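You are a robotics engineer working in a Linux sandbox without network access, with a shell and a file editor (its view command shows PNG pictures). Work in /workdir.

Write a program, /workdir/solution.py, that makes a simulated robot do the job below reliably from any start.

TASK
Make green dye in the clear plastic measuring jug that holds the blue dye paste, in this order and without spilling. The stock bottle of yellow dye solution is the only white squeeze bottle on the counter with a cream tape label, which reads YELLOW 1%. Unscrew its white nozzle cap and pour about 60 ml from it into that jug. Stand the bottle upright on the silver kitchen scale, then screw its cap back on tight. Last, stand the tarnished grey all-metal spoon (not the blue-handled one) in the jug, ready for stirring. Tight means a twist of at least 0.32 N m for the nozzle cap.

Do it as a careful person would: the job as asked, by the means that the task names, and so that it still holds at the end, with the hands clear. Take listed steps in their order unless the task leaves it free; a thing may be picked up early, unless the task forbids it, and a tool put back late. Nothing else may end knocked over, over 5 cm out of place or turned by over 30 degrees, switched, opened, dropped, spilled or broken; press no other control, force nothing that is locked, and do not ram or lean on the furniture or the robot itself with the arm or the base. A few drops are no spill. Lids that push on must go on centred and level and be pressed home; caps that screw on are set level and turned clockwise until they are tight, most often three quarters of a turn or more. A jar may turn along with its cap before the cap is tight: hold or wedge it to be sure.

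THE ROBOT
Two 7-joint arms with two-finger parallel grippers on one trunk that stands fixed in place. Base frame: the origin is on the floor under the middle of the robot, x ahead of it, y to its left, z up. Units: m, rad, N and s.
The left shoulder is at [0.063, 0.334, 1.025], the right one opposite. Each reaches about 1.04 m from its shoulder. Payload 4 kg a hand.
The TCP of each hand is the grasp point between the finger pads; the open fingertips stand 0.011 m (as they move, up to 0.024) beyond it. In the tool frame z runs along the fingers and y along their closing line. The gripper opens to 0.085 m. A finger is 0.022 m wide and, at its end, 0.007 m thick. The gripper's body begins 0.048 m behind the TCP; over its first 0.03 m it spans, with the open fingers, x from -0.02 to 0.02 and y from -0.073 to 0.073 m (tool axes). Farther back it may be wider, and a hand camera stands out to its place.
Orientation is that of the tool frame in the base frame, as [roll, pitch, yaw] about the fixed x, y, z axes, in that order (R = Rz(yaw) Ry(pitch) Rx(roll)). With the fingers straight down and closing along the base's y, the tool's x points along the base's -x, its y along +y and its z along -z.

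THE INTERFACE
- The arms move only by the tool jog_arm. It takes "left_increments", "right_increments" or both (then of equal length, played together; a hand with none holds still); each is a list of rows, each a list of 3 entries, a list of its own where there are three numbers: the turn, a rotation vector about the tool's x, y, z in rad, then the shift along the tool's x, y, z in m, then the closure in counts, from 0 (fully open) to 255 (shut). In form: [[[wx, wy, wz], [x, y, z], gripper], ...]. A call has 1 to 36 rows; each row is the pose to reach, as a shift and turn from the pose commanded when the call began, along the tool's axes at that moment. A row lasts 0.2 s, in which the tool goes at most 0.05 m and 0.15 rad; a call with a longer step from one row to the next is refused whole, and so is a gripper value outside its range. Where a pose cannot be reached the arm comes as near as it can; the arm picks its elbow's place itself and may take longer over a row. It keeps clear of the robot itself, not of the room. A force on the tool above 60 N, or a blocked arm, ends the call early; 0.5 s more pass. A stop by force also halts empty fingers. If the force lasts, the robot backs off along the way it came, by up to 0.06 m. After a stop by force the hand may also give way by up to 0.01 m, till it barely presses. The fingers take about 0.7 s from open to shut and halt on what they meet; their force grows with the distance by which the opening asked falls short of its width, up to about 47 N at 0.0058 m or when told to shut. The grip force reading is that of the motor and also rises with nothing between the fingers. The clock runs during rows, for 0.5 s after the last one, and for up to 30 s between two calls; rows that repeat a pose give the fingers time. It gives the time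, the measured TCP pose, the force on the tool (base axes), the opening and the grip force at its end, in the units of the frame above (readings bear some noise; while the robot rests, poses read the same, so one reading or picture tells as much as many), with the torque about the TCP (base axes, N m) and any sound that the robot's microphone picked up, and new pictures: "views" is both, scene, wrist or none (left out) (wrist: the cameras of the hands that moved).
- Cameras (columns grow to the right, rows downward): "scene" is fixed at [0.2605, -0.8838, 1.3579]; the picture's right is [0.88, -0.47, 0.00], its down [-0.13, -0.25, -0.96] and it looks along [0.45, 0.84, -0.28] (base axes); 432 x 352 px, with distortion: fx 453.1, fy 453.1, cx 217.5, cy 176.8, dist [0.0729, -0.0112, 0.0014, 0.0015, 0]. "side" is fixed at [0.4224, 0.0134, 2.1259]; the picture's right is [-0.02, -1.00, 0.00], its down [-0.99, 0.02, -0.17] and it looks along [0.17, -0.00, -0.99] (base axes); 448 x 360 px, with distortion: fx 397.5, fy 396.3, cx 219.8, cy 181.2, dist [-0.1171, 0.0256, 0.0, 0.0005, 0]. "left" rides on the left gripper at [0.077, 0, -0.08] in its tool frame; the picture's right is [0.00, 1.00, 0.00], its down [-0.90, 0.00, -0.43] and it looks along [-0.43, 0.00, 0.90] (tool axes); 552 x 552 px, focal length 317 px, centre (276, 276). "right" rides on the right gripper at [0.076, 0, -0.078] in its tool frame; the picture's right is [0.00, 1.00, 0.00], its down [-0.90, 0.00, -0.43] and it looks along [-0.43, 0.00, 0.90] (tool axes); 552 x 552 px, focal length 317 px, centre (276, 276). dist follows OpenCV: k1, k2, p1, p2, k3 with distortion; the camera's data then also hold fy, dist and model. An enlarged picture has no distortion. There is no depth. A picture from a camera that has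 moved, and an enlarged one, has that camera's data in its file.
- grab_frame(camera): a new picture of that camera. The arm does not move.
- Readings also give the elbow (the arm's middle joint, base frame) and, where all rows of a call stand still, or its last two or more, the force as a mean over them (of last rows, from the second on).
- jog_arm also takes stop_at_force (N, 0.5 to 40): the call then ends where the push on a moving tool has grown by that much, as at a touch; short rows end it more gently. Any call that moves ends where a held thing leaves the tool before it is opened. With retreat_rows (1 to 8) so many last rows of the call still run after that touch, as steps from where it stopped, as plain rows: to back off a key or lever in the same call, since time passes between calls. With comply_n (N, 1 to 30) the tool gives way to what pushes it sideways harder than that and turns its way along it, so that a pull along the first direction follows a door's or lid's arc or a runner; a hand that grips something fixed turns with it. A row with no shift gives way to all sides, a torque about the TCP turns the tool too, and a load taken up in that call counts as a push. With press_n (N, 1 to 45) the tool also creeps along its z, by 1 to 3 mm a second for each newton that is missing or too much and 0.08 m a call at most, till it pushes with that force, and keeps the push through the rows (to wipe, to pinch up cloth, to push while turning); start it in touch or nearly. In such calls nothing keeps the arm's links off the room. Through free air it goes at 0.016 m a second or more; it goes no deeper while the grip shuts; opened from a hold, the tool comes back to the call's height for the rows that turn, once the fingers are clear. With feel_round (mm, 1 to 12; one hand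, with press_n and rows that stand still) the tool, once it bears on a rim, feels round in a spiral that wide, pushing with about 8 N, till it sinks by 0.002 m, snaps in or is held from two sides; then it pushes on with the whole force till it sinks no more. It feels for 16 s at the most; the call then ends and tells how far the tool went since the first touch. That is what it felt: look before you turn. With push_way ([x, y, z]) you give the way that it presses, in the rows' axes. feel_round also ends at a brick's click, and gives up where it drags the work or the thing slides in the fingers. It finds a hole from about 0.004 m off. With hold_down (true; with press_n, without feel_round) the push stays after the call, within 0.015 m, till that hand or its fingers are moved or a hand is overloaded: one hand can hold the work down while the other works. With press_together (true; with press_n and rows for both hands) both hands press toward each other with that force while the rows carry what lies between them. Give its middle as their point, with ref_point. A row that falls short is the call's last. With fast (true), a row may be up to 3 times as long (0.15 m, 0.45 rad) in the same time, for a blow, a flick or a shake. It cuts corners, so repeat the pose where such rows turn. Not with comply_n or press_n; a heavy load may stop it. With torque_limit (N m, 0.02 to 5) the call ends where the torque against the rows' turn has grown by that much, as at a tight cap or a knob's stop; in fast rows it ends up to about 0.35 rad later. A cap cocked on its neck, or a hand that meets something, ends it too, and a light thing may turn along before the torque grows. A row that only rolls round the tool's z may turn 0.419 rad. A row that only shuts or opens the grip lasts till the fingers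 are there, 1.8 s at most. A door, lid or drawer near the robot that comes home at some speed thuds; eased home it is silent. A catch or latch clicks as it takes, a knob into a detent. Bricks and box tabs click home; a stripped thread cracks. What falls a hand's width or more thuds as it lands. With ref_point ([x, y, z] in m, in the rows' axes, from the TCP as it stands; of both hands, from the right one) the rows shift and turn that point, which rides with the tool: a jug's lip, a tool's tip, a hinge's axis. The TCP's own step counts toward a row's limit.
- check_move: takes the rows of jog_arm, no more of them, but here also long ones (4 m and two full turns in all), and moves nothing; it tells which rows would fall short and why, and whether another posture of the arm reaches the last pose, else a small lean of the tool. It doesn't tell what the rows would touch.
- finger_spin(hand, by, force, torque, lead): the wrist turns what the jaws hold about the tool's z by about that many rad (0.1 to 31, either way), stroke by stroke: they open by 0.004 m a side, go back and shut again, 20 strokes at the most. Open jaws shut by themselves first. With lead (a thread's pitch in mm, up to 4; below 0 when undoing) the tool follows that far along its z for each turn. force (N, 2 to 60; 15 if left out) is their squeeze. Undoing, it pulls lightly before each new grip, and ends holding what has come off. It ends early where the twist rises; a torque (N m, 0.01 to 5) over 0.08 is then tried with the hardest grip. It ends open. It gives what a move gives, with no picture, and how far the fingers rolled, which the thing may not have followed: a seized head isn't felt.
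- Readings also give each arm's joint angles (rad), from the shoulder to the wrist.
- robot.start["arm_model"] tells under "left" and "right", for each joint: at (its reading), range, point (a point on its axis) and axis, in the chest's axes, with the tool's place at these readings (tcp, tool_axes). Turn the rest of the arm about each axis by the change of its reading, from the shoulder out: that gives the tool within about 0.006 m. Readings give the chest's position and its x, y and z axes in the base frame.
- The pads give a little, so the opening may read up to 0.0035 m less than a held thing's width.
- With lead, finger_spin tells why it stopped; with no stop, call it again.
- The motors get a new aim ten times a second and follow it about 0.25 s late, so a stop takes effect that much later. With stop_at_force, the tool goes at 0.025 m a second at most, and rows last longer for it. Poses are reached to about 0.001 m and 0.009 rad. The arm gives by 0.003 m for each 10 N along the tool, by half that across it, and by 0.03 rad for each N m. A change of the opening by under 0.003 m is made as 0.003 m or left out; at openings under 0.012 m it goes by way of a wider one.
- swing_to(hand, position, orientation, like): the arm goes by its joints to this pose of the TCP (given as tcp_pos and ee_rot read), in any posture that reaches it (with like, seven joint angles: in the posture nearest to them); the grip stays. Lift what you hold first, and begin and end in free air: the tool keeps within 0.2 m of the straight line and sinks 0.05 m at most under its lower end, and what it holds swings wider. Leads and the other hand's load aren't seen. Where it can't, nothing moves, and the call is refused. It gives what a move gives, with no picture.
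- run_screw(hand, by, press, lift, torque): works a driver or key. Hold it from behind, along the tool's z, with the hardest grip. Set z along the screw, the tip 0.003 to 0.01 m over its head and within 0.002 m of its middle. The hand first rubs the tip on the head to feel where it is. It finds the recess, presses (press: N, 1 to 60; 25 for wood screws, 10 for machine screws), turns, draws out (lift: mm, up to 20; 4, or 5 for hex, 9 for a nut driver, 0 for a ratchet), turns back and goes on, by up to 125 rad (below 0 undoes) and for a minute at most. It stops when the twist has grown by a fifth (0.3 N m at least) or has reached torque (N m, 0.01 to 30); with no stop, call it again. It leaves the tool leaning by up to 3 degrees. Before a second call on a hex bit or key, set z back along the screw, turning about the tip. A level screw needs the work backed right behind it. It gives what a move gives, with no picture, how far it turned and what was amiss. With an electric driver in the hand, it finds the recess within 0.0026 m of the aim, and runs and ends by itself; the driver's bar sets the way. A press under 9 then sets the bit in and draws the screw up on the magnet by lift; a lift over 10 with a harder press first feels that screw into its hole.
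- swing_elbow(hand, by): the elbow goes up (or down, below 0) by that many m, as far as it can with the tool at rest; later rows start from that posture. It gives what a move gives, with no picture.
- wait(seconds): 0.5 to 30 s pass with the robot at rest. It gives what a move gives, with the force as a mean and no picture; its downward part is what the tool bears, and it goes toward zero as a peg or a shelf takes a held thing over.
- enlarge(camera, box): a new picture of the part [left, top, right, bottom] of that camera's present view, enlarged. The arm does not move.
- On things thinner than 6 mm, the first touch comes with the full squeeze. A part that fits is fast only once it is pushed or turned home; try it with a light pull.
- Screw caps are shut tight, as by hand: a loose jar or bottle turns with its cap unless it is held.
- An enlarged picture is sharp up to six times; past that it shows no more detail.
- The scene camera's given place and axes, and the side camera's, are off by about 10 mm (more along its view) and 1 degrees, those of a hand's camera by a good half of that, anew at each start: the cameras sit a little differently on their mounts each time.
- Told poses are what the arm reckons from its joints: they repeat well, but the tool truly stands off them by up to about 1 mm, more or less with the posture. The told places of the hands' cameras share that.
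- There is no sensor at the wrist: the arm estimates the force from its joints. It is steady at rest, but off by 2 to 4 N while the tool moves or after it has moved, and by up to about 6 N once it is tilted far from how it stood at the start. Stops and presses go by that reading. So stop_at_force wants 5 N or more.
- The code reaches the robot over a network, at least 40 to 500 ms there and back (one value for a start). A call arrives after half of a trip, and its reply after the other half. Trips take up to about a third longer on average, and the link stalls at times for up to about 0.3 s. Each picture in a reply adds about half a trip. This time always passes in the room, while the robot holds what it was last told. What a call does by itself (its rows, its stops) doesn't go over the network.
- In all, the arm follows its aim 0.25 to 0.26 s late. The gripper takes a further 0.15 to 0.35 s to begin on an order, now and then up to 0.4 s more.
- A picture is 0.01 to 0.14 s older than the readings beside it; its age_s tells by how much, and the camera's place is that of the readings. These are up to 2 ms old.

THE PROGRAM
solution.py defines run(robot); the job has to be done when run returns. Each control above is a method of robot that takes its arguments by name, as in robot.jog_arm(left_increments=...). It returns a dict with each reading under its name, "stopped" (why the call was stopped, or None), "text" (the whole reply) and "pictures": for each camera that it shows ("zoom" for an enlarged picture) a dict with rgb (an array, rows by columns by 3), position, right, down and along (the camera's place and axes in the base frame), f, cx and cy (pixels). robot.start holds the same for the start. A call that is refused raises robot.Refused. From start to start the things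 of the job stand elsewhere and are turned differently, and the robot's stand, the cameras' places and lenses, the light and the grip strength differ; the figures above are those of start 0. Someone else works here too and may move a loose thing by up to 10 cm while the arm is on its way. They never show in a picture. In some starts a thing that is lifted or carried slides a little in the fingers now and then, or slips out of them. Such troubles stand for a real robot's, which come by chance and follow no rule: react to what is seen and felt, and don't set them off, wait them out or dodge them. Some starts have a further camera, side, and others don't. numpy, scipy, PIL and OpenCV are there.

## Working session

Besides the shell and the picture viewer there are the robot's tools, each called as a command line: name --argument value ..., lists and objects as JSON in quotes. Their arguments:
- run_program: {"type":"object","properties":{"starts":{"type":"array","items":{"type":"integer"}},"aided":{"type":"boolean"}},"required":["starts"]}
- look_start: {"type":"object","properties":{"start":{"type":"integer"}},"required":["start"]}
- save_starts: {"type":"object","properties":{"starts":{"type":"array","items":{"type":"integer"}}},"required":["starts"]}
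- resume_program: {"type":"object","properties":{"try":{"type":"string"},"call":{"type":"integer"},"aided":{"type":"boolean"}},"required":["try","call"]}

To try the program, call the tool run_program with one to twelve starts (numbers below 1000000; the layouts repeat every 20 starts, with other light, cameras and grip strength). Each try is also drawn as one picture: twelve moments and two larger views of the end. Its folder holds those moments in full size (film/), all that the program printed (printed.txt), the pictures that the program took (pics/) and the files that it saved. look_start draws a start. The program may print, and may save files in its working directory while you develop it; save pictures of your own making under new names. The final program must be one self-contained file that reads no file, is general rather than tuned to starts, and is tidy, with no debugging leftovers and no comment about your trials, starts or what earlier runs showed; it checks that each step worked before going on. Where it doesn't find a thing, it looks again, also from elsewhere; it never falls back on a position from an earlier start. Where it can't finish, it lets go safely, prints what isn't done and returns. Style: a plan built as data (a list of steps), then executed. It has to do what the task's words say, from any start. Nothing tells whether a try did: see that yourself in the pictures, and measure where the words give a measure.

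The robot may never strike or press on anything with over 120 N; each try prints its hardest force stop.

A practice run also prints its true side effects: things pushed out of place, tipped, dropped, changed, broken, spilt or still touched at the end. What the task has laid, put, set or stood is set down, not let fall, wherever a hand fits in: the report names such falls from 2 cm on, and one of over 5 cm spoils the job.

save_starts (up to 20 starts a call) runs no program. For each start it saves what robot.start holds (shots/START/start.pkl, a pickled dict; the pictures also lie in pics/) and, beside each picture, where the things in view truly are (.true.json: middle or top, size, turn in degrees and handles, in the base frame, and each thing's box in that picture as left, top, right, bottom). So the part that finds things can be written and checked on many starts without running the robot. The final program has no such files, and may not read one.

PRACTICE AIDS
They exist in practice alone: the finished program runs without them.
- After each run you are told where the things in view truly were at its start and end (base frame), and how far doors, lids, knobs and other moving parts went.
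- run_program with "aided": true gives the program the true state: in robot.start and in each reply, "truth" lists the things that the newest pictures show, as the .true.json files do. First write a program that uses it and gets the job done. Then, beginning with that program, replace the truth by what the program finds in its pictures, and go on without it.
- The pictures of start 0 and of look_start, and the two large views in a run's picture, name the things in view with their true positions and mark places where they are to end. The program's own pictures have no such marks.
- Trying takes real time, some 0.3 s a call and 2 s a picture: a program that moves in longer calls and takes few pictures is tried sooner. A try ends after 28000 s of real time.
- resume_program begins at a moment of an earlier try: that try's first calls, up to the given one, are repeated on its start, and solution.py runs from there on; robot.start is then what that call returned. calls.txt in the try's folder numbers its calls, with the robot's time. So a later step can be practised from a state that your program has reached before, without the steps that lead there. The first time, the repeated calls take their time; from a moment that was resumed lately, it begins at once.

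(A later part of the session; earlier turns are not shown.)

```bash
cd /workdir/dev && cat part2.py
```

```text
# ---------------------------------------------------------------- the arms

OPEN, SHUT = 0, 255
WRIST_DOWN = [0, 0.2, 0, 1.6, 0, 0.9, 0]        # postures to start the search for joint angles from
WRIST_UP = [0.8, 0.6, 0, 1.8, -0.5, -0.8, 0.3]


class Arm:
    """One arm: its readings, the pose it was last told, and its kinematics."""

    def __init__(self, robot, hand, both):
        self.robot, self.hand, self.both = robot, hand, both
        self.mount, self.grip = np.eye(4), OPEN
        self.read(robot.start)
        self.aimed = self.at
        model = robot.start["arm_model"][hand]
        chest = pose(robot.start["chest position"], np.transpose(robot.start["chest axes"]))
        self.zero, self.limits = np.array(model["at"]), np.transpose(model["range"])
        self.points, self.axes = place(chest, model["point"]), np.array(model["axis"]) @ chest[:3, :3].T
        self.tool = chest @ pose(model["tcp"], Rotation.from_matrix(np.transpose(model["tool_axes"])).as_matrix())
        self.shoulder = self.points[1]

    def read(self, reply):
        def value(name):
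            return np.array(reply[f"{self.hand}_{name}"])
        if f"{self.hand}_tcp_pos" in reply:
            self.at = pose(value("tcp_pos"), Rotation.from_euler("xyz", value("ee_rot")).as_matrix())
            self.joints, self.width = value("joint angles"), float(value("grip_width"))
            self.force, self.torque = value("force"), value("ft_torque")

    def call(self, control, **arguments):
        reply = getattr(self.robot, control)(**arguments)
        for arm in self.both:
            arm.read(reply)
        if reply.get("stopped"):
            report(f"  {self.hand} stopped: {reply['stopped']}")
        return reply

    def posture(self, frame, seed):
        """Joint angles that reach the frame with some room to spare, or None."""
        low, high = self.limits + [[0.05, 0.05, 0.05, 0.25, 0.05, 0.05, 0.05], [-0.05] * 7]
        joints = np.clip(np.array(seed, float), low, high)
        for _ in range(80):
            moved, lines = np.eye(4), []
            for point, axis, change in zip(self.points, self.axes, joints - self.zero):
                lines.append((place(moved, point), moved[:3, :3] @ axis))
                spin = cv2.Rodrigues(axis * change)[0]
                moved = moved @ pose(point - spin @ point, spin)
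            tool = moved @ self.tool
            error = np.r_[frame[:3, 3] - tool[:3, 3], 0.3 * turn_between(tool, frame)]
            if np.linalg.norm(error) < 2e-4:
                return joints
            points, axes = np.transpose(lines, (1, 0, 2))
            slope = np.c_[np.cross(axes, tool[:3, 3] - points), 0.3 * axes].T
            for _ in range(2):
                change = slope.T @ np.linalg.solve(slope @ slope.T + 1e-4 * np.eye(6), error)
                slope[:, ((joints <= low) & (change < 0)) | ((joints >= high) & (change > 0))] = 0
            joints = np.clip(joints + change * min(1, 0.3 / (abs(change).max() + 1e-9)), low, high)
        return None

    def play(self, frames, **options):
        """Goes through the frames, a row each. Tells why it stopped, or None."""
        for first in range(0, len(frames), 36):
            part = frames[first:first + 36]
            steps = [np.linalg.inv(self.aimed) @ frame for frame in part]
            rows = [[Rotation.from_matrix(step[:3, :3]).as_rotvec().tolist(), step[:3, 3].tolist(), self.grip]
                    for step in steps]
            reply = self.call("jog_arm", **{f"{self.hand}_increments": rows}, views="none", **options)
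            self.aimed = self.at if reply["stopped"] else part[-1]
            if reply["stopped"]:
                return reply["stopped"]
        return None

    def go(self, *goals, step=0.035, spin=0.13, **options):
        """Goes to each goal in a straight line."""
        frames, start = [], self.aimed
        for goal in goals:
            shift, rotation = goal[:3, 3] - start[:3, 3], turn_between(start, goal)
            count = max(1, math.ceil(np.linalg.norm(shift) / step), math.ceil(np.linalg.norm(rotation) / spin))
            frames += [pose(start[:3, 3] + shift * k / count, turn(rotation * k / count) @ start[:3, :3])
                       for k in range(1, count + 1)]
            start = goal
        return self.play(frames, **options)

    def travel(self, *goals, **options):
        """Goes through free air, and makes sure of arriving."""
        for _ in range(3):
            stopped = self.go(*goals, **options)
            miss = apart(self.at, goals[-1]), np.linalg.norm(turn_between(self.at, goals[-1]))
            if stopped or (miss[0] < 0.003 and miss[1] < 0.02):
                return stopped
            report(f"  {self.hand} missed by {miss}")
            self.aimed, goals = self.at, goals[-1:]
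        raise Trouble(f"the {self.hand} hand cannot reach {goals[-1][:3, 3].round(2)}")

    def swing(self, frame, seed=WRIST_DOWN):
        """Goes by the joints, in the posture nearest to the seed. Tells whether it got there."""
        joints = self.posture(frame, seed)
        if joints is None:
            return False
        try:
            reply = self.call("swing_to", hand=self.hand, position=frame[:3, 3].tolist(), like=joints.tolist(),
                              orientation=roll_pitch_yaw(frame))
        except self.robot.Refused as refusal:
            report(f"  {self.hand} swing refused: {refusal}")
            return False
        self.aimed = self.at if reply["stopped"] else frame
        return not reply["stopped"]

    def reach(self, frame, seed=WRIST_DOWN):
        """Goes to a far pose in free air, by the joints if it can."""
        if not self.swing(frame, seed):
            self.travel(frame)

    def set_grip(self, grip):
        self.grip = grip
        self.play([self.aimed])

    def rest(self, seconds):
        self.call("wait", seconds=seconds)

    def look(self, hide_fingers=True):
        return Shot(self.call("grab_frame", camera=self.hand)["pictures"][self.hand], self.hand, self.mount, hide_fingers)


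class Job:
    """The two arms and what is known of the things."""

    def __init__(self, robot):
        arms = []
        arms += [Arm(robot, hand, arms) for hand in ("left", "right")]
        self.left, self.right = arms
        self.arms = {"left": self.left, "right": self.right}
        self.places = {}                # kind -> frame on the counter
        self.held_bottle = None         # frames in the holding tool's frame
        self.held_cap = None
        self.held_spoon = None
        self.sight_error = 0.0          # how much too high the left camera sees the held bottle
        self.bottle_in_view = None      # the gripped, standing bottle in the left camera's frame
        self.poured = 0.0

    def bottle(self):
        return self.left.at @ self.held_bottle

    def search(self, kind, centre, reach=0.16):
        """Looks for a thing from one place after another."""
        area = np.clip([(middle - reach, middle + reach) for middle in centre[:2]], *np.transpose(WORK_AREA)[..., None])
        shots = []
        for hand, *view in kind.views:
            if self.arms[hand].swing(vantage([*centre[:2], COUNTER + kind.height], *view)):
                shots.append(self.arms[hand].look())
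                frame = kind.among(shots, area, 8)
                if frame is not None:
                    return self.note(kind, frame, shots)
        raise Trouble(f"the {kind.name} was not found")

    def note(self, kind, frame, shots):
        self.places[kind] = spout_turned(shots, frame) if kind is JUG_KIND else frame
        report(f"  {kind.name} at {frame[:2, 3].round(4)} {math.degrees(bearing(self.places[kind][:3, 0])):.0f}")
        return self.places[kind]

    def still_there(self, kind, shot):
        """Refines a thing's place from a new picture. False if it has gone."""
        frame = kind.near([shot], self.places[kind])
        if frame is not None:
            self.places[kind] = frame
        return frame is not None

    def watch(self, kind):
        """Brings the right camera to bear on the jug or the scale."""
        self.right.reach(vantage(self.places[kind][:3, 3] + UP * kind.height, *kind.views[0][1:]))

    def moved(self, kind):
        """Looks at the watched thing again; if it has been moved, finds it and says so."""
        shot, before = self.right.look(), self.places[kind]
        if not self.still_there(kind, shot):
            area = [(middle - 0.14, middle + 0.14) for middle in before[:2, 3]]
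            frame = kind.among([shot], area, 4)
            if frame is None:
                self.search(kind, before[:3, 3])
            else:
                self.note(kind, frame, [shot])
        return apart(before, self.places[kind]) > 0.004


# ---------------------------------------------------------------- survey

SURVEY = [    # hand, target, azimuth, dip, distance, roll
    ("right", (0.68, -0.22, 0.94), 72, 52, 0.43, 0),
    ("right", (0.68, -0.22, 0.94), 40, 52, 0.45, -45),
    ("left", (0.68, -0.08, 0.94), -15, 45, 0.48, 0),
    ("left", (0.68, -0.08, 0.94), -35, 72, 0.38, 0),
    ("left", (0.68, -0.10, 0.94), -85, 50, 0.45, 0),
    ("left", (0.68, -0.08, 0.94), -55, 52, 0.45, 45),
    ("left", (0.62, 0.40, 0.90), -25, 68, 0.40, 0),
    ("right", (0.68, -0.22, 0.94), -35, 65, 0.40, 0),
    ("right", (0.68, -0.22, 0.94), 0, 45, 0.48, 0),
    ("right", (0.68, -0.26, 0.94), 25, 70, 0.38, 0),
]
ZONES = {BOTTLE_KIND: (0.70, -0.16), JUG_KIND: (0.62, -0.02), SCALE_KIND: (0.70, -0.35), SPOON_KIND: (0.62, 0.40)}


def survey(job):
    shots = [job.arms[hand].look() for hand, *view in SURVEY if job.arms[hand].swing(vantage(*view))]
    mounts, agreeing = calibrate(shots)
    report(f"  {len(shots)} views, {agreeing} features, mounts {[(m[:3, 3] * 1000).round(1) for m in mounts.values()]}")
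    if agreeing < 60:
        raise Trouble("the hand cameras could not be calibrated")
    for hand, mount in mounts.items():
        job.arms[hand].mount = mount
    for kind, centre in ZONES.items():
        frame = kind.among(shots, WORK_AREA, 16 if kind is BOTTLE_KIND else 6)
        if frame is None:
            job.search(kind, centre, 0.35)
        else:
            job.note(kind, frame, shots)


# ---------------------------------------------------------------- the bottle in the left hand

GRIP_HEIGHT = 0.086
BOTTLE_IN_HAND = pose([-GRIP_HEIGHT, 0, 0.003], [[0, 0, 1], [0, -1, 0], [1, 0, 0]])     # its x runs along the fingers


def upright(foot, azimuth):
    return pose(foot, turn(UP * azimuth))


def around_bottle(foot, azimuth, back=0.0):
    return upright(foot - heading(azimuth) * back, azimuth) @ np.linalg.inv(BOTTLE_IN_HAND)


def jug_outline(jug):
    """Points round the jug's rim, spout and handle."""
    rim = [heading(angle) * (JUG_RADIUS + 0.002) for angle in np.arange(36) * math.pi / 18]
    return place(jug, rim + [[0.067, 0, 0], [-0.075, 0, 0], [-0.092, 0.01, 0], [-0.092, -0.01, 0]])


def free_azimuth(job, foot, liked):
    """The way from which the level left hand can get round a bottle here with most room."""
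    jug = jug_outline(job.places[JUG_KIND])
    scale = place(job.places[SCALE_KIND], SCALE(None)[0][0]) if foot[2] < COUNTER + 0.01 else np.zeros((1, 3))

    def room(azimuth, points, behind, half_width):
        back, side = -(points - foot) @ heading(azimuth), abs((points - foot) @ heading(azimuth + math.pi / 2))
        beside = (back > behind[0]) & (back < behind[-1])
        return np.min(side - np.interp(back, behind, half_width), where=beside, initial=0.03)

    def merit(azimuth):
        hand = room(azimuth, jug, [-0.04, -0.02, 0.01, 0.045, 0.22, 0.45], [0.035, 0.054, 0.057, 0.074, 0.074, 0.055])
        return min(hand, 0.015 + room(azimuth, scale, [0.08, 0.27], [0.02, 0.02])) - 0.015 * abs(azimuth - liked)

    for azimuth in sorted(np.radians(np.arange(-75, 46, 2.5)), key=merit, reverse=True):
        ends = around_bottle(foot, azimuth), around_bottle(foot + UP * 0.15, azimuth, 0.10)
        if all(job.left.posture(end, WRIST_UP) is not None for end in ends):
            report(f"  approach {math.degrees(azimuth):.1f} merit {merit(azimuth):.3f}")
            if merit(azimuth) < -0.015:
                break
            return azimuth
    raise Trouble("the left hand has no room round the bottle")


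def see_held_bottle(job):
    """Measures how the bottle sits in the left hand. Gives the picture and the bottle as seen in it."""
    left = job.left
    if not 0.044 < left.width < 0.056:
        raise Trouble("the bottle is not in the left hand")
    grip = pose(UP * GRIP_HEIGHT)
    for doubt in (1.0, 3.0):
        shot = left.look(hide_fingers=False)
        seen, part = fit([shot], moved_by(HELD_BOTTLE, -grip[:3, 3]), job.bottle() @ grip,
                         np.multiply([0.0015, 0.001, 0.002, 0.008, 0.02, 0], doubt), 4.0 * doubt ** 0.5, 0.003)
        change = np.linalg.inv(left.at @ BOTTLE_IN_HAND @ grip) @ seen
        report(f"  held bottle {(change[:3, 3] * 1000).round(1)} {np.degrees(turn_between(np.eye(4), change)).round(1)} {part:.2f}")
        if part > 0.5:
            swung = turn_between(np.eye(4), change) * [0, 1, 0]      # the flat pads let it swing one way only
            change = pose(change[:3, 3] - UP * job.sight_error, turn(swung))
            job.held_bottle = BOTTLE_IN_HAND @ grip @ change @ np.linalg.inv(grip)
            return shot, seen @ np.linalg.inv(grip)
    raise Trouble("the bottle cannot be made out in the left hand")


def holding(job, bottle):
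    """The left tool's pose that puts the held bottle at this frame."""
    return bottle @ np.linalg.inv(job.held_bottle)


def close_on_bottle(job):
    """Grips the standing bottle, whose height is known, and so learns the camera's error."""
    job.left.set_grip(SHUT)
    job.held_bottle, job.sight_error = BOTTLE_IN_HAND, 0.0
    shot, seen = see_held_bottle(job)
    job.bottle_in_view = np.linalg.inv(shot.pose) @ seen
    job.sight_error = job.bottle()[2, 3] - job.places[BOTTLE_KIND][2, 3]
    job.held_bottle = job.held_bottle @ pose(-UP * job.sight_error)


def take_bottle(job):
    left = job.left
    for _ in range(4):
        foot = job.places[BOTTLE_KIND][:3, 3]
        azimuth = free_azimuth(job, foot, radians(-10))
        job.watch(SCALE_KIND)
        left.reach(around_bottle(foot + UP * 0.15, azimuth, 0.10), WRIST_UP)
        for back in (0.10, 0.05, 0.0):
            left.travel(around_bottle(job.places[BOTTLE_KIND][:3, 3], azimuth, back), step=0.015 + back / 6)
            if back and not job.still_there(BOTTLE_KIND, left.look()):
                break
        else:
            try:
                close_on_bottle(job)
                return
            except Trouble:
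                job.held_bottle = None
                left.set_grip(OPEN)
        withdraw_left(job)
        job.search(BOTTLE_KIND, foot)
    raise Trouble("the bottle could not be gripped")


def withdraw_left(job):
    left = job.left
< truncated lines 324-398 >
...     break
        nearer = shifted(left.aimed, -left.aimed[:3, 2] * 0.03)
        left.travel(shifted(left.aimed, UP * 0.004), shifted(nearer, UP * 0.004), nearer, step=0.008)
        see_held_bottle(job)
    else:
        raise Trouble("the right hand cannot reach the cap")
    seat, sweep = place(job.bottle(), UP * CAP_SEAT), span[1] - span[0]
    right.reach(backed(around_cap(seat + UP * 0.03, span[0]), 0.08))
    right.grip = CAP_RELEASE
    right.travel(around_cap(seat + UP * 0.03, span[0]), step=0.02)
    seen, part = fit([right.look()], CAP_FROM_ABOVE, pose(seat), [0.002, 0.002, 0, 0, 0, 0], 3.0, 0.01)
    report(f"  cap from above {((seen[:3, 3] - seat) * 1000).round(1)} {part:.2f}")
    if part > 0.4:
        seat = (seat + seen[:3, 3]) / 2
    for done in np.arange(0, 3 * math.tau, sweep):
        top = seat + UP * LEAD * min(done / math.tau, 1.4)
        grip_cap(job, top, span[0])
        stroke(job, top, sweep, LEAD)
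        if done + sweep > THREAD and cap_lifts_off(job):
            break
        release_cap(job)
        stroke(job, top, -sweep, 0, pace=radians(8))
    else:
        raise Trouble("the cap does not come off")
    lifted = shifted(right.aimed, UP * 0.018)
    right.travel(lifted, backed(lifted, 0.08), step=0.012)
    see_held_cap(job)


def cap_lifts_off(job):
    """Pulls gently: a cap that is still on lifts the bottle and the left hand with it."""
    before, height = job.right.aimed, job.left.at[2, 3]
    job.right.go(shifted(before, UP * 0.007), step=0.002)
    report(f"  pull lifts the left hand by {(job.left.at[2, 3] - height) * 1000:.1f}")
    if job.left.at[2, 3] - height < 0.001:
        return True
    job.right.go(before, step=0.003)
    return False


# ---------------------------------------------------------------- pouring

DOSE = 60.0
LIP = np.array([0, -NECK_RADIUS, NECK_TOP])
POUR_PATH = np.array([    # tilt in degrees, then the lip's place beside and over the middle of the jug's rim
    [0, 0.085, 0.182], [15, 0.070, 0.165], [30, 0.055, 0.132], [45, 0.041, 0.094], [60, 0.027, 0.059],
    [72, 0.015, 0.040], [80, 0.011, 0.031], [90, 0.010, 0.024]])


def pouring(job, tilt):
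    """The left tool's pose for this tilt, from the jug's left side, with the lower finger outside the rim."""
    beside, over = (np.interp(math.degrees(tilt), POUR_PATH[:, 0], POUR_PATH[:, k]) for k in (1, 2))
    axes = turn([tilt, 0, 0])
    return holding(job, pose(job.places[JUG_KIND][:3, 3] + [-0.010, beside, JUG_HEIGHT + over] - axes @ LIP, axes))


def tip(job, start, end, pace):
    count = math.ceil(abs(end - start) / pace) + 1
    return [pouring(job, tilt) for tilt in np.linspace(start, end, count)[1:]]


def contents(job, least, most):
    """The ml in the bottle, held upright and still; None if the level does not show."""
    for _ in range(2):
        job.left.rest(2.0)
        volume = seen_volume(*see_held_bottle(job), least, most)
        if volume is not None:
            return volume
    return None


def pour_once(job, start, keep, lag):
    """Tips the bottle till it keeps so many ml, and rights it. Gives the tilt it reached."""
    left = job.left
    dry, final = tilt_that_keeps(start) - radians(12), tilt_that_keeps(keep) + lag
    left.play(tip(job, 0, dry, radians(4)))
    for _ in range(3):
        see_held_bottle(job)
        if not job.moved(JUG_KIND):
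            break
        left.travel(shifted(left.aimed, UP * 0.07), shifted(pouring(job, dry), UP * 0.07), step=0.015)
        left.travel(pouring(job, dry), step=0.015)
    left.go(pouring(job, dry), step=0.005, spin=0.03)
    left.play(tip(job, dry, final, radians(1.2)) + [pouring(job, final)] * 18)
    reached = lean(job.bottle())
    report(f"  tilt {math.degrees(final):.2f} reached {math.degrees(reached):.2f}")
    left.play(tip(job, final, dry, radians(3)) + [pouring(job, dry)] * 4 + tip(job, dry, 0, radians(4)))
    return reached


def pour_dose(job):
    left = job.left
    job.watch(SCALE_KIND)
    raised = pouring(job, 0)
    left.travel(pose([*left.aimed[:2, 3], raised[2, 3]], left.aimed[:3, :3]), raised, step=0.02)
    job.watch(JUG_KIND)
    job.moved(JUG_KIND)
    left.travel(pouring(job, 0), step=0.02)
    full = now = contents(job, 100, 210)
    if full is None:
        raise Trouble("the level in the bottle cannot be seen")
    lag = POUR_LAG
    for _ in range(3):
        reached = pour_once(job, now, full - DOSE, lag)
        now = contents(job, full - DOSE - 20, now + 4)
        if now is None:
            print("the label hides the new level, so the dose goes by the tilt")
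            job.poured = DOSE
            return
        job.poured = full - now
        lag = min(reached - tilt_that_keeps(now), lag + radians(2))
        report(f"  full {full:.1f} now {now:.1f} poured {job.poured:.1f} lag {math.degrees(lag):.2f}")
        if job.poured > DOSE - 7:
            return
    raise Trouble(f"only {job.poured:.0f} ml came out")


# ---------------------------------------------------------------- on the scale

def pan_middle(job):
    return place(job.places[SCALE_KIND], [-0.008, 0, SCALE_HEIGHT])


def stand_on_scale(job):
    left = job.left
    job.watch(SCALE_KIND)
    job.moved(SCALE_KIND)
    for _ in range(4):
        azimuth = free_azimuth(job, pan_middle(job), radians(-40))
        over = holding(job, upright(pan_middle(job) + UP * 0.12, azimuth))
        left.travel(pose([*left.aimed[:2, 3], over[2, 3]], left.aimed[:3, :3]), over, step=0.02, spin=0.08)
        if not job.moved(SCALE_KIND):
            break
    for height, step in ((0.012, 0.015), (0.003, 0.003), (-0.0008, 0.001)):
        if height > 0:
            see_held_bottle(job)
        left.go(holding(job, upright(pan_middle(job) + UP * height, azimuth)), step=step, spin=0.04)
    left.set_grip(40)
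    job.held_bottle = None
    left.rest(1.5)
    stood, part = fit([left.look(hide_fingers=False)], HELD_BOTTLE, upright(pan_middle(job), azimuth),
                      [0.002, 0.002, 0.001, 0.01, 0.01, 0], 4.0, 0.003)
    report(f"  stands {stood[:3, 3].round(4)} lean {math.degrees(lean(stood)):.1f} {part:.2f}")
    if part < 0.5 or lean(stood) > radians(5):
        raise Trouble("the bottle does not stand upright on the scale")
    job.places[BOTTLE_KIND] = upright(np.r_[stood[:2, 3], pan_middle(job)[2]], azimuth)


def see_cap_gap(job):
    shot = job.left.look(hide_fingers=False)
    return cap_gap(shot, shot.pose @ job.bottle_in_view)


def set_cap_on_neck(job, azimuth):
    """Sees the cap and the neck in one picture, and lowers the cap on level. Gives the cap's seat."""
    right = job.right

    def carrying(height):
        return upright(seat + UP * height, azimuth) @ np.linalg.inv(job.held_cap)

    seat = place(job.bottle(), UP * CAP_SEAT)
    right.reach(backed(carrying(0.03), 0.08))
    for _ in range(3):
        right.travel(shifted(carrying(0.045), -0.046 * heading(azimuth)), step=0.015)
        neck, part = fit([see_held_cap(job)], OPEN_NECK, job.bottle(), [0.002, 0.002, 0, 0, 0, 0], 3.0, 0.003)
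        report(f"  neck {((place(neck, UP * CAP_SEAT) - seat) * 1000).round(1)} {part:.2f}")
        if part > 0.4:
            seat = place(neck, UP * CAP_SEAT)
        right.travel(carrying(0.045), carrying(0.016), step=0.01)
        miss = (right.aimed[:3, 3] - right.at[:3, 3]) * [1, 1, 0]
        right.go(shifted(carrying(0.0035), miss), step=0.002)
        report(f"  miss {(miss * 1000).round(1)} held up {((right.at - right.aimed)[:3, 3] * 1000).round(1)} {right.force}")
        stroke(job, seat, -radians(45), LEAD)
        gap = see_cap_gap(job)
        report(f"  held up {((right.at - right.aimed)[:3, 3] * 1000).round(1)} {right.force}")
        if gap is not None and gap < 0.0085:
            return seat
        stroke(job, seat, radians(45), LEAD)
        right.travel(carrying(0.045), step=0.01)
    raise Trouble("the cap does not go onto the neck")


def twist(job):
    """The torque between the hands, from both arms' readings."""
    return (job.right.torque[2] - job.left.torque[2]) / 2


def screw_cap_on(job):
    left, right = job.left, job.right
    left.go(job.places[BOTTLE_KIND] @ np.linalg.inv(BOTTLE_IN_HAND), step=0.004)
    close_on_bottle(job)
    span = stroke_span(job, place(job.bottle(), UP * CAP_SEAT))
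    if span is None:
        raise Trouble("the right hand cannot reach over the scale")
    seat = set_cap_on_neck(job, span[1])
    done = radians(45)
    while done < THREAD + math.tau:
        start, slack = bearing(right.aimed[:3, 2]), twist(job)
        pace = radians(6.5 if done + start - span[0] < THREAD - radians(40) else 3)
        stopped = stroke(job, seat, span[0] - start, LEAD, pace, torque_limit=TIGHT)
        done += start - bearing(right.at[:3, 2])
        report(f"  turned {math.degrees(done):.0f} twist {twist(job) - slack:.2f} slack {slack:.2f} force {right.force}")
        if stopped:
            firm = stroke(job, seat, -radians(12), 0, radians(1.5), torque_limit=TIGHT)
        else:
            firm = done > THREAD + radians(45) and twist(job) - slack > 0.45
        gap = see_cap_gap(job)
        release_cap(job)
        if firm and done > THREAD / 2 and gap is not None and gap < 0.0015:
            return
        stroke(job, seat, span[1] - bearing(right.aimed[:3, 2]), 0, pace=radians(8))
        grip_cap(job, seat + UP * max(0.0015, LEAD * (THREAD - done) / math.tau), span[1])
        done += radians(20)     * bool(stopped)
    raise Trouble("the cap does not come tight")


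def let_go_of_bottle(job):
    left, right = job.left, job.right
    lifted = shifted(right.aimed, UP * 0.025)
    right.travel(lifted, backed(lifted, 0.09), step=0.02)
    job.watch(SCALE_KIND)
    foot = job.bottle()[:3, 3]
    left.set_grip(OPEN)
    job.held_bottle = None
    left.travel(shifted(left.aimed, -left.aimed[:3, 2] * 0.06), step=0.015)
    job.places[BOTTLE_KIND] = pose([*foot[:2], pan_middle(job)[2]])
    standing = job.still_there(BOTTLE_KIND, left.look())
    left.travel(shifted(left.aimed, UP * 0.16 - left.aimed[:3, 2] * 0.02))
    if not standing:
        raise Trouble("the bottle is not seen standing on the scale")


# ---------------------------------------------------------------- the spoon

SPOON_GRIP = np.array([-0.062, 0, 0.0233])      # the TCP in the spoon's frame, the fingertips on the counter
SPOON_TIP = np.array([0.094, 0, 0.002])
SPOON_IN_HAND = np.linalg.inv(pose(SPOON_GRIP, aim(math.pi, math.pi / 2)))
SPOON_LEAN, SPOON_AZIMUTH = radians(38), radians(-30)


def over_spoon(job, height):
    return shifted(job.places[SPOON_KIND] @ np.linalg.inv(SPOON_IN_HAND), UP * height)


def clear_of_spoon(job):
    """A pose high over the counter's front, turned as for the grip."""
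    high = over_spoon(job, 0.24)
    return shifted(high, [min(0.0, 0.48 - high[0, 3]), 0, 0])


def see_held_spoon(job, shots):
    left = job.left
    grip = pose([SPOON_GRIP[0], 0, 0.003])
    frame, part = fit(shots, moved_by(SPOON, -grip[:3, 3]), left.at @ job.held_spoon @ grip,
                      [0.004, 0.001, 0.002, 0.05, 0.08, 0.02], 4.0, 0.003)
    change = np.linalg.inv(left.at @ SPOON_IN_HAND @ grip) @ frame
    report(f"  held spoon {(change[:3, 3] * 1000).round(1)} {np.degrees(turn_between(np.eye(4), change)).round(1)} {part:.2f}")
    if part > 0.4:
        job.held_spoon = np.linalg.inv(left.at) @ frame @ np.linalg.inv(grip)


def take_spoon(job):
    left = job.left
    for _ in range(5):
        left.reach(clear_of_spoon(job))
        left.grip = 110
        for height in (0.10, 0.03):
            left.travel(over_spoon(job, height))
            if not job.still_there(SPOON_KIND, left.look(hide_fingers=False)):
                break
        else:
            left.grip = 150
            left.go(over_spoon(job, 0.012), step=0.006)
            left.go(over_spoon(job, 0.0), step=0.003)
            left.set_grip(SHUT)
            left.go(over_spoon(job, 0.02), step=0.005)
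            report(f"  spoon width {left.width}")
            if 0.010 < left.width < 0.021:
                job.held_spoon = SPOON_IN_HAND
                left.travel(over_spoon(job, 0.10), clear_of_spoon(job), step=0.025)
                return
        left.grip = OPEN
        left.travel(over_spoon(job, 0.10), clear_of_spoon(job))
        job.search(SPOON_KIND, job.places[SPOON_KIND][:3, 3])
    raise Trouble("the spoon could not be picked up")


def spoon_in_jug(job, height):
    """The spoon's frame, leaning as it will in the jug, with its tip this high over the counter."""
    axes = aim(SPOON_AZIMUTH, SPOON_LEAN) @ SPOON_IN_HAND[:3, :3]
    tip_place = job.places[JUG_KIND][:3, 3] - heading(SPOON_AZIMUTH) * 0.028 + UP * height
    return pose(tip_place - axes @ SPOON_TIP, axes)


def stand_spoon(job):
    left = job.left

    def carrying(height):
        return spoon_in_jug(job, height) @ np.linalg.inv(job.held_spoon)

    job.watch(JUG_KIND)
    job.moved(JUG_KIND)
    left.reach(shifted(carrying(JUG_HEIGHT + 0.05), [-0.08, 0.12, 0]))
    for _ in range(4):
        left.travel(carrying(JUG_HEIGHT + 0.035), step=0.025)
        if not job.moved(JUG_KIND):
            break
    for height, step in ((0.06, 0.015), (0.015, 0.01), (0.005, 0.002)):
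        if height > 0.01:
            see_held_spoon(job, [left.look(hide_fingers=False), job.right.look()])
        left.go(carrying(height), step=step, spin=0.04)
    left.set_grip(150)
    job.held_spoon = None
    left.travel(shifted(left.aimed, -left.aimed[:3, 2] * 0.10), step=0.015)
    frame, part = fit([left.look(hide_fingers=False), job.right.look()], SPOON, spoon_in_jug(job, 0.004),
                      [0.004, 0.006, 0.004, 0.15, 0.05, 0.08], 4.0, 0.003)
    report(f"  spoon stands {place(frame, SPOON_TIP).round(3)} {frame[:3, 0].round(2)} {part:.2f}")
    if part < 0.3:
        raise Trouble("the spoon is not seen standing in the jug")


def clear_hands(job):
    job.left.grip = job.right.grip = OPEN
    for arm in (job.left, job.right):
        arm.travel(shifted(arm.aimed, [-0.03, 0, max(0.0, COUNTER + 0.30 - arm.aimed[2, 3])]))


# ---------------------------------------------------------------- the plan

PLAN = [
    ("find the bottle, jug, scale and spoon", survey),
    ("take hold of the stock bottle", take_bottle),
    ("unscrew its cap", unscrew_cap),
    ("pour 60 ml into the jug", pour_dose),
    ("stand the bottle on the scale", stand_on_scale),
    ("screw its cap on tight", screw_cap_on),
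    ("let go of the bottle", let_go_of_bottle),
    ("pick up the grey spoon", take_spoon),
    ("stand the spoon in the jug", stand_spoon),
    ("take the hands clear", clear_hands),
]


def run(robot):
    job = Job(robot)
    for number, (what, step) in enumerate(PLAN):
        print(what)
        try:
            step(job)
        except (Trouble, robot.Refused) as trouble:
            print(f"stopped: {trouble}")
            print("not done: " + "; ".join(what for what, _ in PLAN[number:]))
            return
    print(f"done, with about {job.poured:.0f} ml poured")
```

```bash
cd /workdir/dev && cat ed.py wrap.py lg.py show.py tr.py; cat ../solution.py
```

```text
def sub(s,a,b,new):
    i=s.index(a); j=s.index(b,i); return s[:i]+new+s[j:]
def rep(s,a,b):
    assert s.count(a)==1,(a,s.count(a)); return s.replace(a,b)
def rd(n): return open(f'/workdir/dev/{n}.py').read()
def wr(n,s):
    open(f'/workdir/dev/{n}.py','w').write(s)
    open('/workdir/dev/sol.py','w').write(rd('part1')+rd('part2'))
"""dev wrapper: logs every call, adds truth to reports"""
import sys,pickle,traceback,time; sys.path.insert(0,'/workdir/dev')
import numpy as np, cv2
import sol
np.set_printoptions(precision=4,suppress=True,linewidth=170)
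PEEK=True
class Proxy:
    def __init__(s,robot): s._r=robot; s.start=robot.start; s.Refused=robot.Refused; s.log=[]; s.lines=[]; s.clock=0
    def __getattr__(s,name):
        f=getattr(s._r,name)
        def g(**kw):
            r=f(**kw); s.clock=r.get('clock',s.clock)
            k={a:b for a,b in r.items() if a!='pictures'}
            k['pictures']={c:{**{a:b for a,b in p.items() if a!='rgb'},'png':cv2.imencode('.png',np.asarray(p['rgb']))[1]} for c,p in (r.get('pictures') or {}).items()}
            s.log.append((name,kw,k)); return r
        return g
def run(robot,main=None,quiet=False):
    p=Proxy(robot)
    def report(t):
        line=f'{len(p.log):3d} {p.clock:5.0f}{t}'; p.lines.append(line)
        if not quiet: print(line)
    sol.report=report
    sol.print=lambda t:(p.lines.append(f'{len(p.log):3d} {p.clock:5.0f} == {t}'),print(f'== {t}') if not quiet or t.startswith(('stopped','done')) else None)
    def peek(job):
        c=job.right.look(); u=c.project(sol.place(job.places[sol.SCALE_KIND],[-0.103,0,0.018])); u=np.clip(u,50,500)
        p.enlarge(camera='right',box=[int(u[0]-45),int(u[1]-45),int(u[0]+45),int(u[1]+45)])
    if PEEK and not any(w=='peek' for w,_ in sol.PLAN): sol.PLAN.insert([f for _,f in sol.PLAN].index(sol.let_go_of_bottle)+1,('peek',peek))
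    try: (main or sol.run)(p)
    except Exception: traceback.print_exc(file=sys.stdout)
    import resource; u=resource.getrusage(resource.RUSAGE_SELF); p.lines.append(f'rss {u.ru_maxrss//1024} MB cpu {u.ru_utime:.0f}')
    pickle.dump({'log':p.log,'lines':p.lines,'start':{k:v for k,v in robot.start.items() if k!='pictures'}},open('log.pkl','wb'))
    open('lines.txt','w').write('\n'.join(p.lines)+'\n')
import pickle,sys,numpy as np,cv2,glob
np.set_printoptions(precision=4,suppress=True,linewidth=190)
def load(tag):
    d=sorted(glob.glob(f'/workdir/runs/{tag}*/log.pkl'))[0]
    return pickle.load(open(d,'rb'))
def pic(p):
    q=dict(p); q['rgb']=cv2.imdecode(p['png'],1); return q
def truth(r,name):
    for t in r.get('truth') or []:
        if name in t.get('name',''): return t

def shots_of(tag, sol):
    """all shots by call number, calibrated mounts; cached"""
    import os
    D=load(tag); L=D['log']; cache=f'/tmp/mounts_{tag}.pkl'
    grabs=[(i+1,k['camera'],pic(r['pictures'][k['camera']])) for i,(n,k,r) in enumerate(L) if n=='grab_frame']
    if os.path.exists(cache): mounts=pickle.load(open(cache,'rb'))
    else:
        n=int([l for l in D['lines'] if 'views' in l][0].split()[2])
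        mounts,_=sol.calibrate([sol.Shot(p,h,np.eye(4)) for c,h,p in grabs[:n]]); pickle.dump(mounts,open(cache,'wb'))
    return L,mounts,{c:(h,p) for c,h,p in grabs}
def tool(L,call,hand,sol):
    for n,k,r in L[:call][::-1]:
        if f'{hand}_tcp_pos' in r: return sol.pose(r[f'{hand}_tcp_pos'],sol.Rotation.from_euler('xyz',r[f'{hand}_ee_rot']).as_matrix())
def overlay(shot,items,box=None,zoom=3,gain=None):
    box=box or (0,0,552,552)
    im=shot.rgb[box[1]:box[3],box[0]:box[2],::-1]
    if gain: im=(im-gain[0])*255/(gain[1]-gain[0])
    im=cv2.resize(np.uint8(np.clip(im,0,255)),None,fx=zoom,fy=zoom,interpolation=cv2.INTER_CUBIC)
    for (outline,frame),col in zip(items,[(0,0,255),(0,200,0),(255,0,0)]):
        eye=(np.linalg.inv(frame)@shot.pose)[None,:3,3]
        P,_=outline(np.float32(eye)); uv=shot.project(P[0]@frame[:3,:3].T+frame[:3,3])
        for u in (uv-box[:2]+0.5)*zoom-0.5: cv2.circle(im,(int(round(u[0]*4)),int(round(u[1]*4))),6,col,-1,cv2.LINE_AA,2)
    return im
import sys; sys.path.insert(0,'/workdir/dev')
from lg import *
# usage: show.py tag out cols size calls...
tag,out,cols,size=sys.argv[1],sys.argv[2],int(sys.argv[3]),int(sys.argv[4])
L=load(tag)['log']; ims=[]
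for c in map(int,sys.argv[5:]):
    for cam,p in L[c-1][2]['pictures'].items():
        im=cv2.resize(pic(p)['rgb'][...,::-1].copy(),(size,size),interpolation=cv2.INTER_AREA if size<552 else cv2.INTER_CUBIC)
        cv2.putText(im,f'{c} {cam}',(5,18),0,.6,(0,255,255),2); ims.append(im)
while len(ims)%cols: ims.append(ims[0]*0)
cv2.imwrite(out,np.vstack([np.hstack(ims[i:i+cols]) for i in range(0,len(ims),cols)]))
import sys; sys.path.insert(0,'/workdir/dev')
from lg import *
L=load(sys.argv[1])['log']; a,b=int(sys.argv[2]),int(sys.argv[3]); names=sys.argv[4:] or ['mixing jug','dye stock bottle','nozzle cap']
last={}
for i,(n,k,r) in enumerate(L):
    out=[]
    for nm in names:
        t=truth(r,nm)
        if t:
            v=(t.get('top') or t.get('centre'),t.get('yaw'),t.get('tilt'))
            if v!=last.get(nm) : out.append(f'{nm[:3]}{v}'); last[nm]=v
    if a<=i+1<=b:
        h='left' if (k.get('hand')=='left' or 'left_increments' in k or k.get('camera')=='left') else 'right'
        print(i+1,n[:5],h[0],round(r.get('clock',0)),*( [r[h+'_tcp_pos'],r[h+'_force'],r[h+'_grip_width']] if 'clock' in r else []),*out,(r.get('stopped') or '')[:150], r.get('sound') or '')
import sys; sys.path.insert(0,'/workdir/dev')
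import wrap
def run(robot): wrap.run(robot,quiet=True)
```

```bash
cd /workdir/dev && sed -n 318,402p part2.py; ls /workdir /workdir/runs | head -80
```

```text
        job.search(BOTTLE_KIND, foot)
    raise Trouble("the bottle could not be gripped")


def withdraw_left(job):
    left = job.left
    back = shifted(left.aimed, -left.aimed[:3, 2] * 0.09)
    left.travel(back, pose([*back[:2, 3], max(back[2, 3], COUNTER + 0.26)], back[:3, :3]), step=0.025)


# ---------------------------------------------------------------- the cap in the right hand

CAP_DIP = radians(60)
CAP_IN_HAND = 0.0123        # the cap's top lies this far beyond the TCP
CAP_RELEASE = 90
LEAD = 0.0039               # rise of the cap in a turn
THREAD = radians(450)       # its turn from loose to tight
TIGHT = 0.6                 # N m, well over the 0.32 asked, as the arm only estimates it


def around_cap(top, azimuth):
    axes = aim(azimuth, CAP_DIP)
    return pose(top - CAP_IN_HAND * axes[:, 2], axes)


def backed(frame, distance):
    return shifted(frame, -frame[:3, 2] * distance)


def stroke_span(job, top):
    """Azimuths between which the right hand can swing round a cap here, or None."""
    middle = bearing(top - job.right.shoulder)
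    for half in np.radians([48, 40, 30]):
        span = (middle - half, middle + half)
        ends = [backed(around_cap(top + UP * 0.03, azimuth), back) for azimuth in span for back in (0, 0.08)]
        if all(job.right.posture(end, WRIST_DOWN) is not None for end in ends):
            return span
    return None


def stroke(job, top, angle, lead, pace=radians(6.5), **options):
    """Turns the right hand about the upright line through the cap."""
    count = math.ceil(abs(angle) / pace)
    return job.right.play([shifted(turned(job.right.aimed, UP * part, top), UP * lead * part / math.tau)
                           for part in np.arange(1, count + 1) * angle / count], **options)


def see_held_cap(job):
    """Measures how the cap sits in the right hand. Gives the picture."""
    right = job.right
    if not 0.033 < right.width < 0.042:
        raise Trouble("the cap is not in the right hand")
    shot = right.look(hide_fingers=False)
    frame, part = fit([shot], CAP_FROM_ABOVE, right.at @ job.held_cap, [0.002, 0.002, 0.002, 0.05, 0.05, 0], 4.0, 0.01)
    change = np.linalg.inv(right.at @ job.held_cap) @ frame
    report(f"  held cap {(change[:3, 3] * 1000).round(1)} {np.degrees(turn_between(np.eye(4), change)).round(1)} {part:.2f}")
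    if part > 0.4:
        job.held_cap = np.linalg.inv(right.at) @ frame
    return shot


def grip_cap(job, top, azimuth):
    right = job.right
    right.go(around_cap(top, azimuth), step=0.012)
    right.set_grip(SHUT)
    if not 0.033 < right.width < 0.042:
        raise Trouble("the right hand missed the cap")
    job.held_cap = np.linalg.inv(around_cap(top, azimuth)) @ upright(top, azimuth)


def release_cap(job):
    job.right.set_grip(CAP_RELEASE)
    job.held_cap = None


def unscrew_cap(job):
    left, right = job.left, job.right
    for _ in range(4):
        span = stroke_span(job, place(job.bottle(), UP * CAP_SEAT))
        if span:
            break
        nearer = shifted(left.aimed, -left.aimed[:3, 2] * 0.03)
        left.travel(shifted(left.aimed, UP * 0.004), shifted(nearer, UP * 0.004), nearer, step=0.008)
        see_held_bottle(job)
    else:
/workdir:
dev
m.png
m2.png
m_left.png
m_right.png
m_scene.png
m_side.png
pics
runs
shots
solution.py
start0

/workdir/runs:
002_start0
003_start0
004_start0
005_start0
006_start0
007_start0
008_start0
009_start0
010_start0
011_start0
012_start0
013_start19
013_start2
013_start4
013_start7
014_start0
015_start1
015_start2
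015_start3
015_start4
016_start10
016_start11
016_start19
016_start5
016_start6
016_start7
016_start8
016_start9
```

```bash
cd /workdir/dev && cat ../runs/016_start5/lines.txt | tail -30; python tr.py 016_start5 75 130 | cut -c1-260; cat ../runs/016_start6/lines.txt | tail -20
```

```text
  0     0 == find the bottle, jug, scale and spoon
 20    57  10 views, 788 features, mounts [array([-7. , -2. , -2.1]), array([-1.8, -3.2,  3.4])]
 20    57  stock bottle at [ 0.707 -0.204] 0
 20    57  jug at [ 0.6489 -0.0205] -153
 20    57  scale at [ 0.7476 -0.3499] 0
 20    57  grey spoon at [0.6586 0.3777] -90
 20    57 == take hold of the stock bottle
 20    57  approach -10.0 merit 0.030
 24    86  stock bottle near [ 0.7071 -0.2034] 0.84
 26    88  stock bottle near [ 0.7061 -0.2033] 0.73
 29    91  held bottle [-0.7  0.4 -0.3] [-0.2  0.  -0. ] 0.79
 29    91 == unscrew its cap
 32   101  cap from above [ 1.2 -0.4  0. ] 0.73
 56   152  pull lifts the left hand by -0.1
 58   154  held cap [ 1.5 -0.8  0.8] [-0.4  1.2  0. ] 0.95
 58   154 == pour 60 ml into the jug
 62   164  jug near [ 0.6393 -0.0268] 0.13
 68   177 == stopped: the jug was not found
 68   177 == not done: pour 60 ml into the jug; stand the bottle on the scale; screw its cap on tight; let go of the bottle; peek; pick up the grey spoon; stand the spoon in the jug; take the hands clear
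rss 719 MB cpu 18
 20    56  stock bottle at [ 0.6736 -0.1556] 0
 20    56  jug at [0.5992 0.0297] -150
 20    56  scale at [ 0.6978 -0.3011] -0
 20    56  grey spoon at [0.6099 0.4269] -90
 20    56 == take hold of the stock bottle
 20    56  approach -10.0 merit 0.030
 24    85  stock bottle near [ 0.6728 -0.1561] 0.71
 26    86  stock bottle near [ 0.6717 -0.156 ] 0.68
 29    90  held bottle [-0.8 -1.   1. ] [-0.1 -0.3  0. ] 0.78
 29    90 == unscrew its cap
 32   100  cap from above [2.9 2.5 0. ] 0.67
 56   151  pull lifts the left hand by 0.0
 58   153  held cap [2.5 1.1 2.3] [-0.   1.4  0. ] 0.98
 58   153 == pour 60 ml into the jug
 60   158  left stopped: stopped in row 7 (left hand): the held thing left the tool; the commanded pose is now the measured one
 62   160  jug near [0.5981 0.0296] 0.23
 64   161  right swing refused: it found no way there; nothing moved
 66   164 == stopped: the jug was not found
 66   164 == not done: pour 60 ml into the jug; stand the bottle on the scale; screw its cap on tight; let go of the bottle; peek; pick up the grey spoon; stand the spoon in the jug; take the hands clear
rss 721 MB cpu 17
```

```bash
cd /workdir/dev; python tr.py 016_start5 54 70 | cut -c1-330; python tr.py 016_start6 54 70 | cut -c1-330; python show.py 016_start6 /workdir/m.png 3 400 58 62 65 66;  ls ../runs/016_start6
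```

```text
54 jog_a r 147 [0.7013, -0.199, 1.0793] [0.6, 2.6, -0.7] 0.0379  
55 jog_a r 150 [0.703, -0.2094, 1.0798] [0.7, -1.0, -0.3] 0.0379 dye([0.707, -0.203, 0.981], 115.0, 0) noz([0.707, -0.203, 1.073], -125.0, 0)  
56 jog_a r 152 [0.7026, -0.2078, 1.0874] [1.3, 0.5, -1.1] 0.0379 dye([0.707, -0.204, 0.981], 115.0, 0) noz([0.707, -0.201, 1.081], -125.0, 0)  
57 jog_a r 154 [0.6823, -0.2422, 1.1736] [0.7, 0.0, -1.5] 0.0379 noz([0.686, -0.236, 1.167], -125.0, 0)  
58 grab_ r 0  
59 swing r 158 [0.5455, -0.4669, 1.1539] [0.6, 2.2, -2.4] 0.0379 noz([0.554, -0.462, 1.15], -155.0, 18)  
60 jog_a l 163 [0.6363, 0.0811, 1.1183] [1.2, -1.8, 1.4] 0.0491 mix([0.596, 0.01, 0.239], -4.0, None) dye([0.641, 0.081, 1.067], 134.0, 0)  
61 swing r 164 [0.4943, -0.2413, 1.1394] [-0.3, -1.3, -2.0] 0.0379 mix([0.294, 0.116, 0.04], 40.0, None) dye([0.641, 0.08, 1.066], 134.0, 0) noz([0.5, -0.233, 1.137], -131.0, 28)  
62 grab_ r 0 noz([0.5, -0.234, 1.137], -131.0, 28)  
63 swing r 166 [0.4945, -0.2417, 1.1393] [-0.3, -1.4, -2.0] 0.0379  
64 grab_ r 0  
65 swing r 171 [0.4473, -0.1372, 1.1834] [-1.5, 0.8, -3.4] 0.0377 noz([0.454, -0.133, 1.18], -152.0, 18)  
66 grab_ r 0  
67 swing r 177 [0.5536, -0.2823, 1.1928] [-0.2, 1.7, -1.9] 0.0372 noz([0.556, -0.276, 1.191], -111.0, 25)  
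68 grab_ r 0  
54 jog_a r 146 [0.6662, -0.1514, 1.0791] [0.4, 0.4, 0.5] 0.0376  
55 jog_a r 149 [0.6696, -0.162, 1.0805] [0.1, -3.5, -0.3] 0.0376 dye([0.674, -0.155, 0.981], -24.0, 0) noz([0.674, -0.154, 1.074], 94.0, 0)  
56 jog_a r 151 [0.6689, -0.16, 1.0869] [0.1, -0.3, 0.5] 0.0376 dye([0.674, -0.157, 0.981], -24.0, 0) noz([0.673, -0.152, 1.08], 94.0, 0)  
57 jog_a r 153 [0.6513, -0.1972, 1.174] [-0.9, 0.1, -0.5] 0.0376 dye([0.674, -0.156, 0.981], -24.0, 0) noz([0.655, -0.189, 1.167], 94.0, 0)  
58 grab_ r 0 noz([0.655, -0.189, 1.168], 94.0, 0)  
59 swing r 157 [0.4961, -0.4178, 1.1527] [-0.5, 0.0, -0.7] 0.0376 noz([0.505, -0.412, 1.149], 61.0, 18)  
60 jog_a l 158 [0.6688, -0.1553, 1.1084] [3.1, -1.1, -0.3] 0.0327 dye([0.682, -0.157, 0.981], -24.0, 0) stopped in row 7 (left hand): the held thing left the tool; the commanded pose is now the measured one 
61 swing r 160 [0.4441, -0.191, 1.1396] [0.2, 0.7, 0.1] 0.0376 noz([0.45, -0.183, 1.138], 85.0, 27)  
62 grab_ r 0  
63 swing r 161 [0.4442, -0.1917, 1.1392] [0.3, 0.4, -0.4] 0.0376 noz([0.45, -0.184, 1.138], 85.0, 27)  
64 grab_ r 0  
65 swing r 164 [0.504, -0.2321, 1.1927] [0.2, -0.1, -1.0] 0.0376 noz([0.507, -0.223, 1.191], 99.0, 23)  
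66 grab_ r 0  
calls.txt
film
film.png
lines.txt
log.pkl
pics
printed.txt
solution.py
```

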